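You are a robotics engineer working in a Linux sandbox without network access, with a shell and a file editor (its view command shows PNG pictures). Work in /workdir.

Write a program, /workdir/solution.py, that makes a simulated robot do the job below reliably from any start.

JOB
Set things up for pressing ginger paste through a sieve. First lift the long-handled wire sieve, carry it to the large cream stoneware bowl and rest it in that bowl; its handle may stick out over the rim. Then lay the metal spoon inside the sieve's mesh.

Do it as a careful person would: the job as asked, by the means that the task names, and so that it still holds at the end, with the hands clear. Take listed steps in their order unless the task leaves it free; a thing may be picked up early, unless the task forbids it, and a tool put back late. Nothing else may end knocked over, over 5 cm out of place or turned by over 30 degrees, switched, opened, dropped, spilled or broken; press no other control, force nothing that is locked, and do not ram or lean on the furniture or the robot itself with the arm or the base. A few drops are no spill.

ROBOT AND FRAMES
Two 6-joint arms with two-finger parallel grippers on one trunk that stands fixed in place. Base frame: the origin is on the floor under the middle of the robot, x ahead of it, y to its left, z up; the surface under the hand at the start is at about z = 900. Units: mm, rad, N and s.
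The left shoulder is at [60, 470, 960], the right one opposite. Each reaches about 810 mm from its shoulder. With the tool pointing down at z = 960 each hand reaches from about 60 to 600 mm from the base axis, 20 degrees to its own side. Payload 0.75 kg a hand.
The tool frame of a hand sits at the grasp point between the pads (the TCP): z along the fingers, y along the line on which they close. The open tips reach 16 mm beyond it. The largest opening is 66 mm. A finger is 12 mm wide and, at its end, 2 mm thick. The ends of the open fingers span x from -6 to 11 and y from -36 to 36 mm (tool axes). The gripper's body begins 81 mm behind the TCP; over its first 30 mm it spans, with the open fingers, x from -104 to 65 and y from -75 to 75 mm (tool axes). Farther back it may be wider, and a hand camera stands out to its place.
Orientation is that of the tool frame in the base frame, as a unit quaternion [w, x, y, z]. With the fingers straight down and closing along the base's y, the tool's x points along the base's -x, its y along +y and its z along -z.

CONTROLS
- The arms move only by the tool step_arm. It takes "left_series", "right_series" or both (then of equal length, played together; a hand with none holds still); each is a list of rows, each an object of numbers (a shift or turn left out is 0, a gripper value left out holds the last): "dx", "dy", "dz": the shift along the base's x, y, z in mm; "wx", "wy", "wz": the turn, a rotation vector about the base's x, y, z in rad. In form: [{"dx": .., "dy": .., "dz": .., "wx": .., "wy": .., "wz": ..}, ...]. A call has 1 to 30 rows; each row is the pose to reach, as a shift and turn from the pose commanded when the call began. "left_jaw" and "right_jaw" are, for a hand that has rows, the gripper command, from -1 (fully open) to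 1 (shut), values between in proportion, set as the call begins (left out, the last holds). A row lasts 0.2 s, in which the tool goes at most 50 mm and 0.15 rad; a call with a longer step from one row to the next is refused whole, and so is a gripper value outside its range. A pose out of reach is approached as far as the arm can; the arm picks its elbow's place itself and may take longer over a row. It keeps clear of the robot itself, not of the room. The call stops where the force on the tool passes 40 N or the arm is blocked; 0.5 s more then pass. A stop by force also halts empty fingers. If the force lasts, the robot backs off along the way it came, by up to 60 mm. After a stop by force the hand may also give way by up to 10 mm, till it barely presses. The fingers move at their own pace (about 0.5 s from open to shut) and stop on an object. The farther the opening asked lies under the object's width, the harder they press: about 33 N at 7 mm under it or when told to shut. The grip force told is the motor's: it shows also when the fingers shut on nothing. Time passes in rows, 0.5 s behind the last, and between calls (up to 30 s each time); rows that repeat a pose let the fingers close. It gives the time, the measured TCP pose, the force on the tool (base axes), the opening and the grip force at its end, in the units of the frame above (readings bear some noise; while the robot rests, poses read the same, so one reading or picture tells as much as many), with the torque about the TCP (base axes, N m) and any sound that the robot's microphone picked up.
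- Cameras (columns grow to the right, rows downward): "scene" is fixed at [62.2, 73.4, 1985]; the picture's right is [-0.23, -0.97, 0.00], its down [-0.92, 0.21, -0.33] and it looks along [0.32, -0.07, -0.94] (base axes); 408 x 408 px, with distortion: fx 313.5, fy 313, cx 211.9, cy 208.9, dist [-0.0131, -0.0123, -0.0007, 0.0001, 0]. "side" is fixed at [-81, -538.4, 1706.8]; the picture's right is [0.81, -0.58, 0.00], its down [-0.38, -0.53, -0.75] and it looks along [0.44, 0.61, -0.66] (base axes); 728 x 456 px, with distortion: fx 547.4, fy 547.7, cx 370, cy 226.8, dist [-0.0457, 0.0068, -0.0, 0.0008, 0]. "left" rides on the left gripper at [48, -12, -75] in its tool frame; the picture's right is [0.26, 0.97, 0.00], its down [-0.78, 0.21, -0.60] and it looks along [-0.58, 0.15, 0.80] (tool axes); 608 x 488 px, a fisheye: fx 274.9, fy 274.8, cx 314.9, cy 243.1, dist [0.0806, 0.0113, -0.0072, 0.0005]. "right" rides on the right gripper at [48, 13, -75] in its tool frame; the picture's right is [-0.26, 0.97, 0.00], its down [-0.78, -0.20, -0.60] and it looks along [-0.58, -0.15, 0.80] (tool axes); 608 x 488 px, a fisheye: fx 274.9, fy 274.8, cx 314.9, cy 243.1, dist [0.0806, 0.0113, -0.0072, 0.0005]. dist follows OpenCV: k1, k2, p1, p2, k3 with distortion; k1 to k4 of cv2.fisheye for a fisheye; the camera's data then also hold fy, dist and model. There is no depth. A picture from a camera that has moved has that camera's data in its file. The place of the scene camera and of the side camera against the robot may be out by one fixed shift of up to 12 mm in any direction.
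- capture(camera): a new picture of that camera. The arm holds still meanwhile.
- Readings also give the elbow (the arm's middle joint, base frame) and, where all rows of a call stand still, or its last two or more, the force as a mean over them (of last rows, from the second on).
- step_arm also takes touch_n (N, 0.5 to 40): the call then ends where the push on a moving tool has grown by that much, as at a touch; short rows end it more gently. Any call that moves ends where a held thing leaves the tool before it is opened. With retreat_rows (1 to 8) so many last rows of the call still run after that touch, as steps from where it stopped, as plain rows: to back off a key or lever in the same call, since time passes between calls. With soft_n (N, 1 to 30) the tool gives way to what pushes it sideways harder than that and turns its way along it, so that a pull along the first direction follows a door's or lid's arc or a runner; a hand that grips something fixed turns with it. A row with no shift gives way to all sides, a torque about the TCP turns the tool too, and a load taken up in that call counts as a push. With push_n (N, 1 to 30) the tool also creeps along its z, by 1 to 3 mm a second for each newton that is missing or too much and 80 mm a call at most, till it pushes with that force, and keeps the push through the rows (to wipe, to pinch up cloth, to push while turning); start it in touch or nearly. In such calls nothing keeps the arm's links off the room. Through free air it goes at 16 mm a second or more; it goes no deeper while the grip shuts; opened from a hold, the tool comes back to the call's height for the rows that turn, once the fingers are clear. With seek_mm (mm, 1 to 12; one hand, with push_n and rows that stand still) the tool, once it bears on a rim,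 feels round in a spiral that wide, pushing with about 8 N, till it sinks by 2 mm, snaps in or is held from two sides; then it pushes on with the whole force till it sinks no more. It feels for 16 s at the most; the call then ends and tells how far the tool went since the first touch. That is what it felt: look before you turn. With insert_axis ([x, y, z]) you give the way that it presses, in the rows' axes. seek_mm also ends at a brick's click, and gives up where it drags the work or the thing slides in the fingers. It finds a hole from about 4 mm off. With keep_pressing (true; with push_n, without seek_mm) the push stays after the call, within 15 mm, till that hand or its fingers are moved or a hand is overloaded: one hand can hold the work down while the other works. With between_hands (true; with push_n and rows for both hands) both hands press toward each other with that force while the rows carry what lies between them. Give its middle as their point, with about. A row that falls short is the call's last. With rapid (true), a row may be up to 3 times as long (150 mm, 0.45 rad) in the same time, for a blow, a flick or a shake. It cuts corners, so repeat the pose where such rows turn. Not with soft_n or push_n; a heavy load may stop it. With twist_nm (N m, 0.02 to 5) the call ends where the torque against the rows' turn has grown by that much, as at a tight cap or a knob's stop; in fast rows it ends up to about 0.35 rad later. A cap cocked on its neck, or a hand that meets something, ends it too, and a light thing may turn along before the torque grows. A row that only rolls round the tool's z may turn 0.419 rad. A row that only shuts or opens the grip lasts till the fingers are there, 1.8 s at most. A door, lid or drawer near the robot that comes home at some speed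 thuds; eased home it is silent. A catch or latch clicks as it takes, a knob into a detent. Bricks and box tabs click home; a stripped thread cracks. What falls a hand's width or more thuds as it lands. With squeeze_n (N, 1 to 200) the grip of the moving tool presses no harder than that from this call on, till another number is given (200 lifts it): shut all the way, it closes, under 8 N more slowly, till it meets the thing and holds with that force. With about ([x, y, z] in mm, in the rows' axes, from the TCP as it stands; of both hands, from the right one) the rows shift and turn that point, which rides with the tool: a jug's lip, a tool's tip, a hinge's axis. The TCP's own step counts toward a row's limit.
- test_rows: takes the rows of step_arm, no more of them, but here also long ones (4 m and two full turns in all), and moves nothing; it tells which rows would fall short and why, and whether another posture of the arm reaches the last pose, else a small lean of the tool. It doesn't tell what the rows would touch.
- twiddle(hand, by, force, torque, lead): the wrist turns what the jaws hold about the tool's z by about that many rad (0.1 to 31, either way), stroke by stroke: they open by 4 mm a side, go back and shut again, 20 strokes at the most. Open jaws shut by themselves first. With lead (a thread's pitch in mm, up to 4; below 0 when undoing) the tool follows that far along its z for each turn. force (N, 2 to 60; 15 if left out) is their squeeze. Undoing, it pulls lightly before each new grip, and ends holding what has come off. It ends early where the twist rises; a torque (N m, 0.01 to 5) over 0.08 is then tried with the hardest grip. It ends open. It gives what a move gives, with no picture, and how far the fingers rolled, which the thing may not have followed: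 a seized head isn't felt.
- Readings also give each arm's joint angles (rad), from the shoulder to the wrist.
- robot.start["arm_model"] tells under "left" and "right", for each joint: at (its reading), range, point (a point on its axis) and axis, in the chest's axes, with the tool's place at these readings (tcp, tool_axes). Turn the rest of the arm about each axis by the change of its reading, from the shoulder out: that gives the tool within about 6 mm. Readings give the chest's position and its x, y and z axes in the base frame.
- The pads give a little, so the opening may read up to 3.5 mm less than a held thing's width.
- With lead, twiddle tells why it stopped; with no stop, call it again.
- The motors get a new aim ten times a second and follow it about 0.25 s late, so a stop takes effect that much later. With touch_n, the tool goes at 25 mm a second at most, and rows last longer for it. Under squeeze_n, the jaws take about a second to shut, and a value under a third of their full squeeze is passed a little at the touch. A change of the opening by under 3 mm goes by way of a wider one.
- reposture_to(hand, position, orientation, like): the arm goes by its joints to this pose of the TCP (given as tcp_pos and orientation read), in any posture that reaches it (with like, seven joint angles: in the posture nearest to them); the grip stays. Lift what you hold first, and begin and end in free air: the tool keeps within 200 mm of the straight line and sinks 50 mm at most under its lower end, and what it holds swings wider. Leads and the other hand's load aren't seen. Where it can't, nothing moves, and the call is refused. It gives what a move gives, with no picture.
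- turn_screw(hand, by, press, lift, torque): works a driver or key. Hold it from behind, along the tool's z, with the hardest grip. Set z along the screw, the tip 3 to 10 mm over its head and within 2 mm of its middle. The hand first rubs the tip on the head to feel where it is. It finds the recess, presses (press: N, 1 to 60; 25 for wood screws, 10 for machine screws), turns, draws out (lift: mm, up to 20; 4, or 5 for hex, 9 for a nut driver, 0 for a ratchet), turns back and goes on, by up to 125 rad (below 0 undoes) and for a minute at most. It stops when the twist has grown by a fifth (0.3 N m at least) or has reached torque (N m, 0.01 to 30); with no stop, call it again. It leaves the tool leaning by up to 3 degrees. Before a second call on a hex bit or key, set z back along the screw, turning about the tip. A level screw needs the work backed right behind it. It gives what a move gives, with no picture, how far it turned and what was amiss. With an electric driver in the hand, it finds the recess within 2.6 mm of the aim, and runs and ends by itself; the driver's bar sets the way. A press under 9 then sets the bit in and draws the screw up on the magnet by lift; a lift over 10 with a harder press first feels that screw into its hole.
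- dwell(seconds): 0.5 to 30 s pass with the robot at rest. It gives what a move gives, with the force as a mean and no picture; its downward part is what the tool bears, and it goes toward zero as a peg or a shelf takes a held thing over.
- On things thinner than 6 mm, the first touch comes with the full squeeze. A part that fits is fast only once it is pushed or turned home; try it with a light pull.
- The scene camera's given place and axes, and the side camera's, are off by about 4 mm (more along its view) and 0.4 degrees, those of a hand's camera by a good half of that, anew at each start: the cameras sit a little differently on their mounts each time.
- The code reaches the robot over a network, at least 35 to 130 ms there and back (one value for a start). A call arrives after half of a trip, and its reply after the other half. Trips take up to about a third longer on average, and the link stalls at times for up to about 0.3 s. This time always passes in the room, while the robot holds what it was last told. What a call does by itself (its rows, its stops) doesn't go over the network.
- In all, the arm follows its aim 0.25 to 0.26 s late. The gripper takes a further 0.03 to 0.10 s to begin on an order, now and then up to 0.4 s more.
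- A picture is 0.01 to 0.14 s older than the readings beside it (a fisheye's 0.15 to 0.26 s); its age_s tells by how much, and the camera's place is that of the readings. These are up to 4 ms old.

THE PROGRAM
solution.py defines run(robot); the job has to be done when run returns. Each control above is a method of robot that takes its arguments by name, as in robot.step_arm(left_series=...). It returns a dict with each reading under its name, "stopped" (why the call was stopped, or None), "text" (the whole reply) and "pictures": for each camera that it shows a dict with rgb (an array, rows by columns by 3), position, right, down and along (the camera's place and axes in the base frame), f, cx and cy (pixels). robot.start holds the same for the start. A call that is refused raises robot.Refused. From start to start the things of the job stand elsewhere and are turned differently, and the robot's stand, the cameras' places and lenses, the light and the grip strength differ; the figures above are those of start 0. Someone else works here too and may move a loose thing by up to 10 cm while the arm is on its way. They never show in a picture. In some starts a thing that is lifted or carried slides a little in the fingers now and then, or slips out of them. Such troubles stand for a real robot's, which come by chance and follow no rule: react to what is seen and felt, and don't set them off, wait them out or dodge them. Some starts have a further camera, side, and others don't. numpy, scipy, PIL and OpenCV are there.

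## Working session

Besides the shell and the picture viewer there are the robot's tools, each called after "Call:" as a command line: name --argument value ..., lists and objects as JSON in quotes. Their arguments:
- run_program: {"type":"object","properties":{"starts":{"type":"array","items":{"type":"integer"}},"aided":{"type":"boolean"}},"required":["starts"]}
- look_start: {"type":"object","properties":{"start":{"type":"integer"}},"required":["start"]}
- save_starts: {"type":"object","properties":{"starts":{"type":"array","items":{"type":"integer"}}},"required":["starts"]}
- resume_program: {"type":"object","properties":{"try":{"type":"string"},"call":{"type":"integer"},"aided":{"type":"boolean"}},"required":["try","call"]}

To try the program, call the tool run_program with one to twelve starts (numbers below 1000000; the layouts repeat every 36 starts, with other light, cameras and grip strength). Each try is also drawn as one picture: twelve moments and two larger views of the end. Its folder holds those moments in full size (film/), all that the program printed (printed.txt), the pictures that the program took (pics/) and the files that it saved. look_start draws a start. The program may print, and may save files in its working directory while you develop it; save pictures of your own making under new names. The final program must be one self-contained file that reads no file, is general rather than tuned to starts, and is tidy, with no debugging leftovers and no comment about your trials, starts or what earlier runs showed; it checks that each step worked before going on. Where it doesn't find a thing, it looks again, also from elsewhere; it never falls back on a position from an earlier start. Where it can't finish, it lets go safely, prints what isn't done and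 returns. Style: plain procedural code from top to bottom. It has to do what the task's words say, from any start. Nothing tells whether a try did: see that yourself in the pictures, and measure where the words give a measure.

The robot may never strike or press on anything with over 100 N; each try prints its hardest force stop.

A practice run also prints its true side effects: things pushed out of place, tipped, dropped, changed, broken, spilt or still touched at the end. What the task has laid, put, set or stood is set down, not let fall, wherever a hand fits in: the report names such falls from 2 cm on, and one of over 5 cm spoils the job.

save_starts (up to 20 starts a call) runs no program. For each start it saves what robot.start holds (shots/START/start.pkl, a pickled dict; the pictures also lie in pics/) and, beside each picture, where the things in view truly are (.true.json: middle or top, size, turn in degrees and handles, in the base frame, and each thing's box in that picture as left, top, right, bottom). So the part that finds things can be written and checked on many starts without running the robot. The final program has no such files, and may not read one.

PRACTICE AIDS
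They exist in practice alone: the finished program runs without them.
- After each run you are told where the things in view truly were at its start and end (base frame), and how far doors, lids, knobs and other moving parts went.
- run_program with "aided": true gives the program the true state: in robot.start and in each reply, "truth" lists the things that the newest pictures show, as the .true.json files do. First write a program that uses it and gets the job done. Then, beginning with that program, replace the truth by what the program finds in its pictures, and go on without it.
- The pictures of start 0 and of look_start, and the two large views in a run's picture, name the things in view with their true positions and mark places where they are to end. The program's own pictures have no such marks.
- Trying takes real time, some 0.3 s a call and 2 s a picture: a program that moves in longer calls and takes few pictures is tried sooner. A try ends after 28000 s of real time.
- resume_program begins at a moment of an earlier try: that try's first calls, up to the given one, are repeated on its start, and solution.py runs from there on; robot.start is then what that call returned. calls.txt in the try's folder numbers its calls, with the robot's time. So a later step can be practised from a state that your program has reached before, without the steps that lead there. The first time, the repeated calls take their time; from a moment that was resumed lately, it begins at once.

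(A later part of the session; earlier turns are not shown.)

```bash
cd /workdir && ls -la && cat vision.py
```

```text
total 84
drwxr-xr-x  7 agent agent  4096 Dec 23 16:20 .
drwxr-xr-x 22 root  root   4096 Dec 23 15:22 ..
-rw-r--r--  1 agent agent  2043 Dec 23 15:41 dev.py
-rw-r--r--  1 agent agent  1315 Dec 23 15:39 fit1.py
-rw-r--r--  1 agent agent  2331 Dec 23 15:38 lib0.py
drwxr-xr-x  2 agent agent  4096 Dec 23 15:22 pics
drwxr-xr-x  7 agent agent  4096 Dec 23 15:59 runs
-rw-r--r--  1 agent agent   566 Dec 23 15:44 sheet.py
drwxr-xr-x 38 agent agent  4096 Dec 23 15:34 shots
-rw-r--r--  1 agent agent  3642 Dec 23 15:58 solution.py
drwxr-xr-x  3 agent agent  4096 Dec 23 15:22 start0
-rw-r--r--  1 agent agent 15622 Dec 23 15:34 summary.txt
-rw-r--r--  1 agent agent  1023 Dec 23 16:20 t_scene.py
-rw-r--r--  1 agent agent  2841 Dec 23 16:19 t_shape.py
drwxr-xr-x  2 agent agent  4096 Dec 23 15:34 v
-rw-r--r--  1 agent agent  7470 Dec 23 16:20 vision.py
import cv2
import numpy as np
from scipy.spatial.transform import Rotation as Rot

COUNTER = 900.0
RNG = np.random.default_rng(0)


def project(cam, points):
    """Pixel columns and rows of points in the base frame."""
    axes = np.array([cam["right"], cam["down"], cam["along"]], np.float32)
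    local = (np.asarray(points, np.float32) - np.asarray(cam["position"], np.float32)) @ axes.T
    x, y, z = local[..., 0], local[..., 1], local[..., 2]
    k = [float(v) for v in cam["dist"]]
    if cam["model"] == "fisheye":
        r = np.hypot(x, y) + 1e-6
        t = np.arctan2(r, z)
        s = t * t
        gain = t * (1 + s * (k[0] + s * (k[1] + s * (k[2] + s * k[3])))) / r
    else:
        z = np.maximum(z, 1.0)
        s = np.minimum((x * x + y * y) / (z * z), 1.5)
        gain = (1 + s * (k[0] + s * k[1])) / z
    return cam["f"] * x * gain + cam["cx"], cam["fy"] * y * gain + cam["cy"]


def edge_field(cam, usable=None):
    rgb = cv2.GaussianBlur(cam["rgb"].astype(np.float32), (0, 0), 0.7)
    rgb = rgb - cv2.GaussianBlur(rgb, (0, 0), 2.5)
    gx = cv2.Sobel(rgb, cv2.CV_32F, 1, 0, scale=1 / 8)
    gy = cv2.Sobel(rgb, cv2.CV_32F, 0, 1, scale=1 / 8)
    xx, yy, xy = (gx * gx).mean(2), (gy * gy).mean(2), (gx * gy).mean(2)
    floor = max(2.0 ** 2, 9 * np.percentile(xx + yy, 40))
    field = np.dstack([yy - xx, -2 * xy, xx + yy]) / (xx + yy + floor)[..., None]
    if usable is not None:
        field *= usable[..., None]
    field[[0, -1]] = 0
    field[:, [0, -1]] = 0
    return field.astype(np.float32)


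def line(corners, step, weight=1.0):
    corners = np.asarray(corners, float)
    along = np.r_[0, np.cumsum(np.linalg.norm(np.diff(corners, axis=0), axis=1))]
    count = max(2, round(along[-1] / step))
    at = (np.arange(count) + 0.5) * along[-1] / count
    here, ahead = (np.stack([np.interp(s, along, c) for c in corners.T], 1) for s in (at, at + 0.5))
    return np.c_[here, 2 * (ahead - here), np.full(count, weight), np.zeros(count)]


def spots(points, weight):
    points = np.asarray(points, float)
    return np.c_[points, np.tile([1, 0, 0, 0, weight], (len(points), 1))]


def ring(rx, ry=None, x=0.0, z=0.0, count=72):
    a = np.linspace(0, 2 * np.pi, count + 1)
    return np.c_[x + rx * np.cos(a), (ry or rx) * np.sin(a), np.full(count + 1, z)]


def turns(poses):
    return Rot.from_euler("ZYX", np.atleast_2d(poses)[:, 3:] * [1, -1, 1], degrees=True)


def scores(cam, field, model, poses):
    out = []
    for part in np.array_split(poses, 1 + len(poses) * len(model) // 200000):
        R = turns(part).as_matrix().astype(np.float32).transpose(0, 2, 1)
        points = model[:, :3].astype(np.float32) @ R + part[:, None, :3].astype(np.float32)
        u, v = project(cam, points)
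        du, dv = project(cam, points + model[:, 3:6].astype(np.float32) @ R)
        du, dv = du - u, dv - v
        seen = cv2.remap(field, u, v, cv2.INTER_LINEAR)
        along = (seen[..., 0] * (du * du - dv * dv) + seen[..., 1] * 2 * du * dv) / (du * du + dv * dv + 1e-9)
        out.append(along @ model[:, 6] + seen[..., 2] @ model[:, 7])
    return np.concatenate(out) / np.maximum(model[:, 6:], 0).sum()


def blurred(cam, field, place, mm):
    sigma = mm * cam["f"] / np.linalg.norm(np.asarray(cam["position"]) - place[:3])
    return cv2.GaussianBlur(field, (0, 0), max(0.6, sigma))


def refine(cam, field, model, pose, spread, prior=None, blurs=(4, 2, 1)):
    mean, spread = np.array(pose, float), np.array(spread, float)
    cov = np.diag(spread ** 2)
    for mm in blurs:
        soft = blurred(cam, field, mean, mm)
        cov = cov + np.diag((0.08 * mm * spread) ** 2)
        for _ in range(6):
            poses = RNG.multivariate_normal(mean, cov, 250)
            value = scores(cam, soft, model, poses)
            if prior is not None:
                value = value / value.max() - 0.01 * (((poses - prior[0]) / prior[1]) ** 2).sum(1)
            best = poses[np.argsort(-value)[:25]]
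            cov = 0.3 * cov + 0.7 * (best - mean).T @ (best - mean) / len(best)
            mean = best.mean(0)
    return mean, scores(cam, soft, model, mean[None])[0]


def grid(*ranges):
    return np.stack(np.meshgrid(*ranges, indexing="ij"), -1).reshape(-1, len(ranges)).astype(float)


def mirrored(half):
    half = np.array(half, float)
    return np.r_[half, half[-2::-1] * [1, -1, 1]]


def peaks(poses, values, count, apart):
    found = []
    for i in np.argsort(-values)[:3000]:
        if all(np.linalg.norm(poses[i, :2] - p[:2]) > apart for p in found):
            found.append(poses[i])
            if len(found) == count:
                break
    return found


BOWL_RIM = line(ring(127.0), 10)
SIEVE_RIM = line(ring(88.0, z=-1), 8)
SIEVE_MESH = spots(np.r_[ring(68, z=-25, count=13)[1:], ring(42, z=-55, count=9)[1:]], 1.0)
SIEVE_WIRE = line(mirrored([(86, 20, 0), (120, 9.3, 0), (226, 12.2, 0), (234, 9, 0), (238, 0, 0)]), 4.5)
SIEVE_HOOK = line(mirrored([(-88, 16, 0), (-100, 16, 0), (-106, 10, 0), (-106, 0, 0)]), 8)
SIEVE = np.r_[SIEVE_RIM, SIEVE_WIRE, SIEVE_HOOK]
SPOON_HEAD = np.r_[line(ring(30, 18.5, 63, 10), 7),
                   spots(np.r_[ring(20, 11, 63, 6, 9)[1:], [(56, 0, 2), (70, 0, 2)]], 1.0)]
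SPOON_STEM = np.r_[line([(-92, 5, 4), (-75, 5.5, 5), (28, 3, 12)], 6), line([(-92, -5, 4), (-75, -5.5, 5), (28, -3, 12)], 6)]
SPOON_CLEAR = spots(np.r_[ring(44, 32, 63, 0, 14)[[0, 1, 2, 3, 4, 5, 9, 10, 11, 12, 13]],
                          grid(np.arange(-90, 21, 18), [-17, 17], [0]), [(-108, 0, 0), (-118, 0, 0)]], -1.5)
SPOON = np.r_[SPOON_HEAD, SPOON_STEM, SPOON_CLEAR]
XS, YS = (150, 850), (-600, 600)


def on_counter(step, z):
    return grid(np.arange(*XS, step), np.arange(*YS, step), [COUNTER + z], [0], [0], [0])


def find_bowl(cam, field):
    poses = on_counter(6, 125)
    value = scores(cam, blurred(cam, field, poses.mean(0), 3), BOWL_RIM[::2], poses)
    fits = [refine(cam, field, BOWL_RIM, p, [4, 4, 0, 0, 0, 0], blurs=(2,)) for p in peaks(poses, value, 3, 30)]
    return sorted(fits, key=lambda f: -f[1])


def find_sieve(cam, field):
    poses = on_counter(6, 82)
    soft = blurred(cam, field, poses.mean(0), 3)
    value = scores(cam, soft, np.r_[SIEVE_RIM[::2], SIEVE_MESH[::2]], poses)
    fits = []
    for p in peaks(poses, value, 5, 25):
        near = np.r_[grid([-6, 0, 6], [-6, 0, 6], [-2], np.arange(-180, 180, 2.5), [-6.3], [0]),
                     grid([-6, 0, 6], [-6, 0, 6], [5], np.arange(-180, 180, 2.5), [-21], [0])] + p
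        best = near[scores(cam, soft, SIEVE[::2], near).argmax()]
        fits.append(refine(cam, field, np.r_[SIEVE, SIEVE_MESH], best, [4, 4, 0, 2, 0, 0], blurs=(2, 1)))
    return sorted(fits, key=lambda f: -f[1])


def find_spoon(cam, field):
    heads = on_counter(5, 0)
    soft = blurred(cam, field, heads.mean(0), 3)
    blob = np.r_[spots(np.r_[ring(14, z=8, count=8)[1:], [(0, 0, 5)]], 1.0), spots(ring(42, count=12)[1:], -0.6)]
    fits = []
    for p in peaks(heads, scores(cam, soft, blob, heads), 25, 25):
        near = grid(np.arange(-12, 13, 4), np.arange(-12, 13, 4), [0], np.arange(-180, 180, 4), [0], [0]) + p
        near[:, :2] -= 63 * np.c_[np.cos(np.radians(near[:, 3])), np.sin(np.radians(near[:, 3]))]
        value = scores(cam, soft, SPOON[::2], near)
        fits.append((near[value.argmax()], value.max()))
    fits = sorted(fits, key=lambda f: -f[1])[:4]
    fits = [refine(cam, field, SPOON, p, [4, 4, 0, 3, 0, 0], blurs=(2, 1)) for p, _ in fits]
    return sorted(fits, key=lambda f: -f[1])
```

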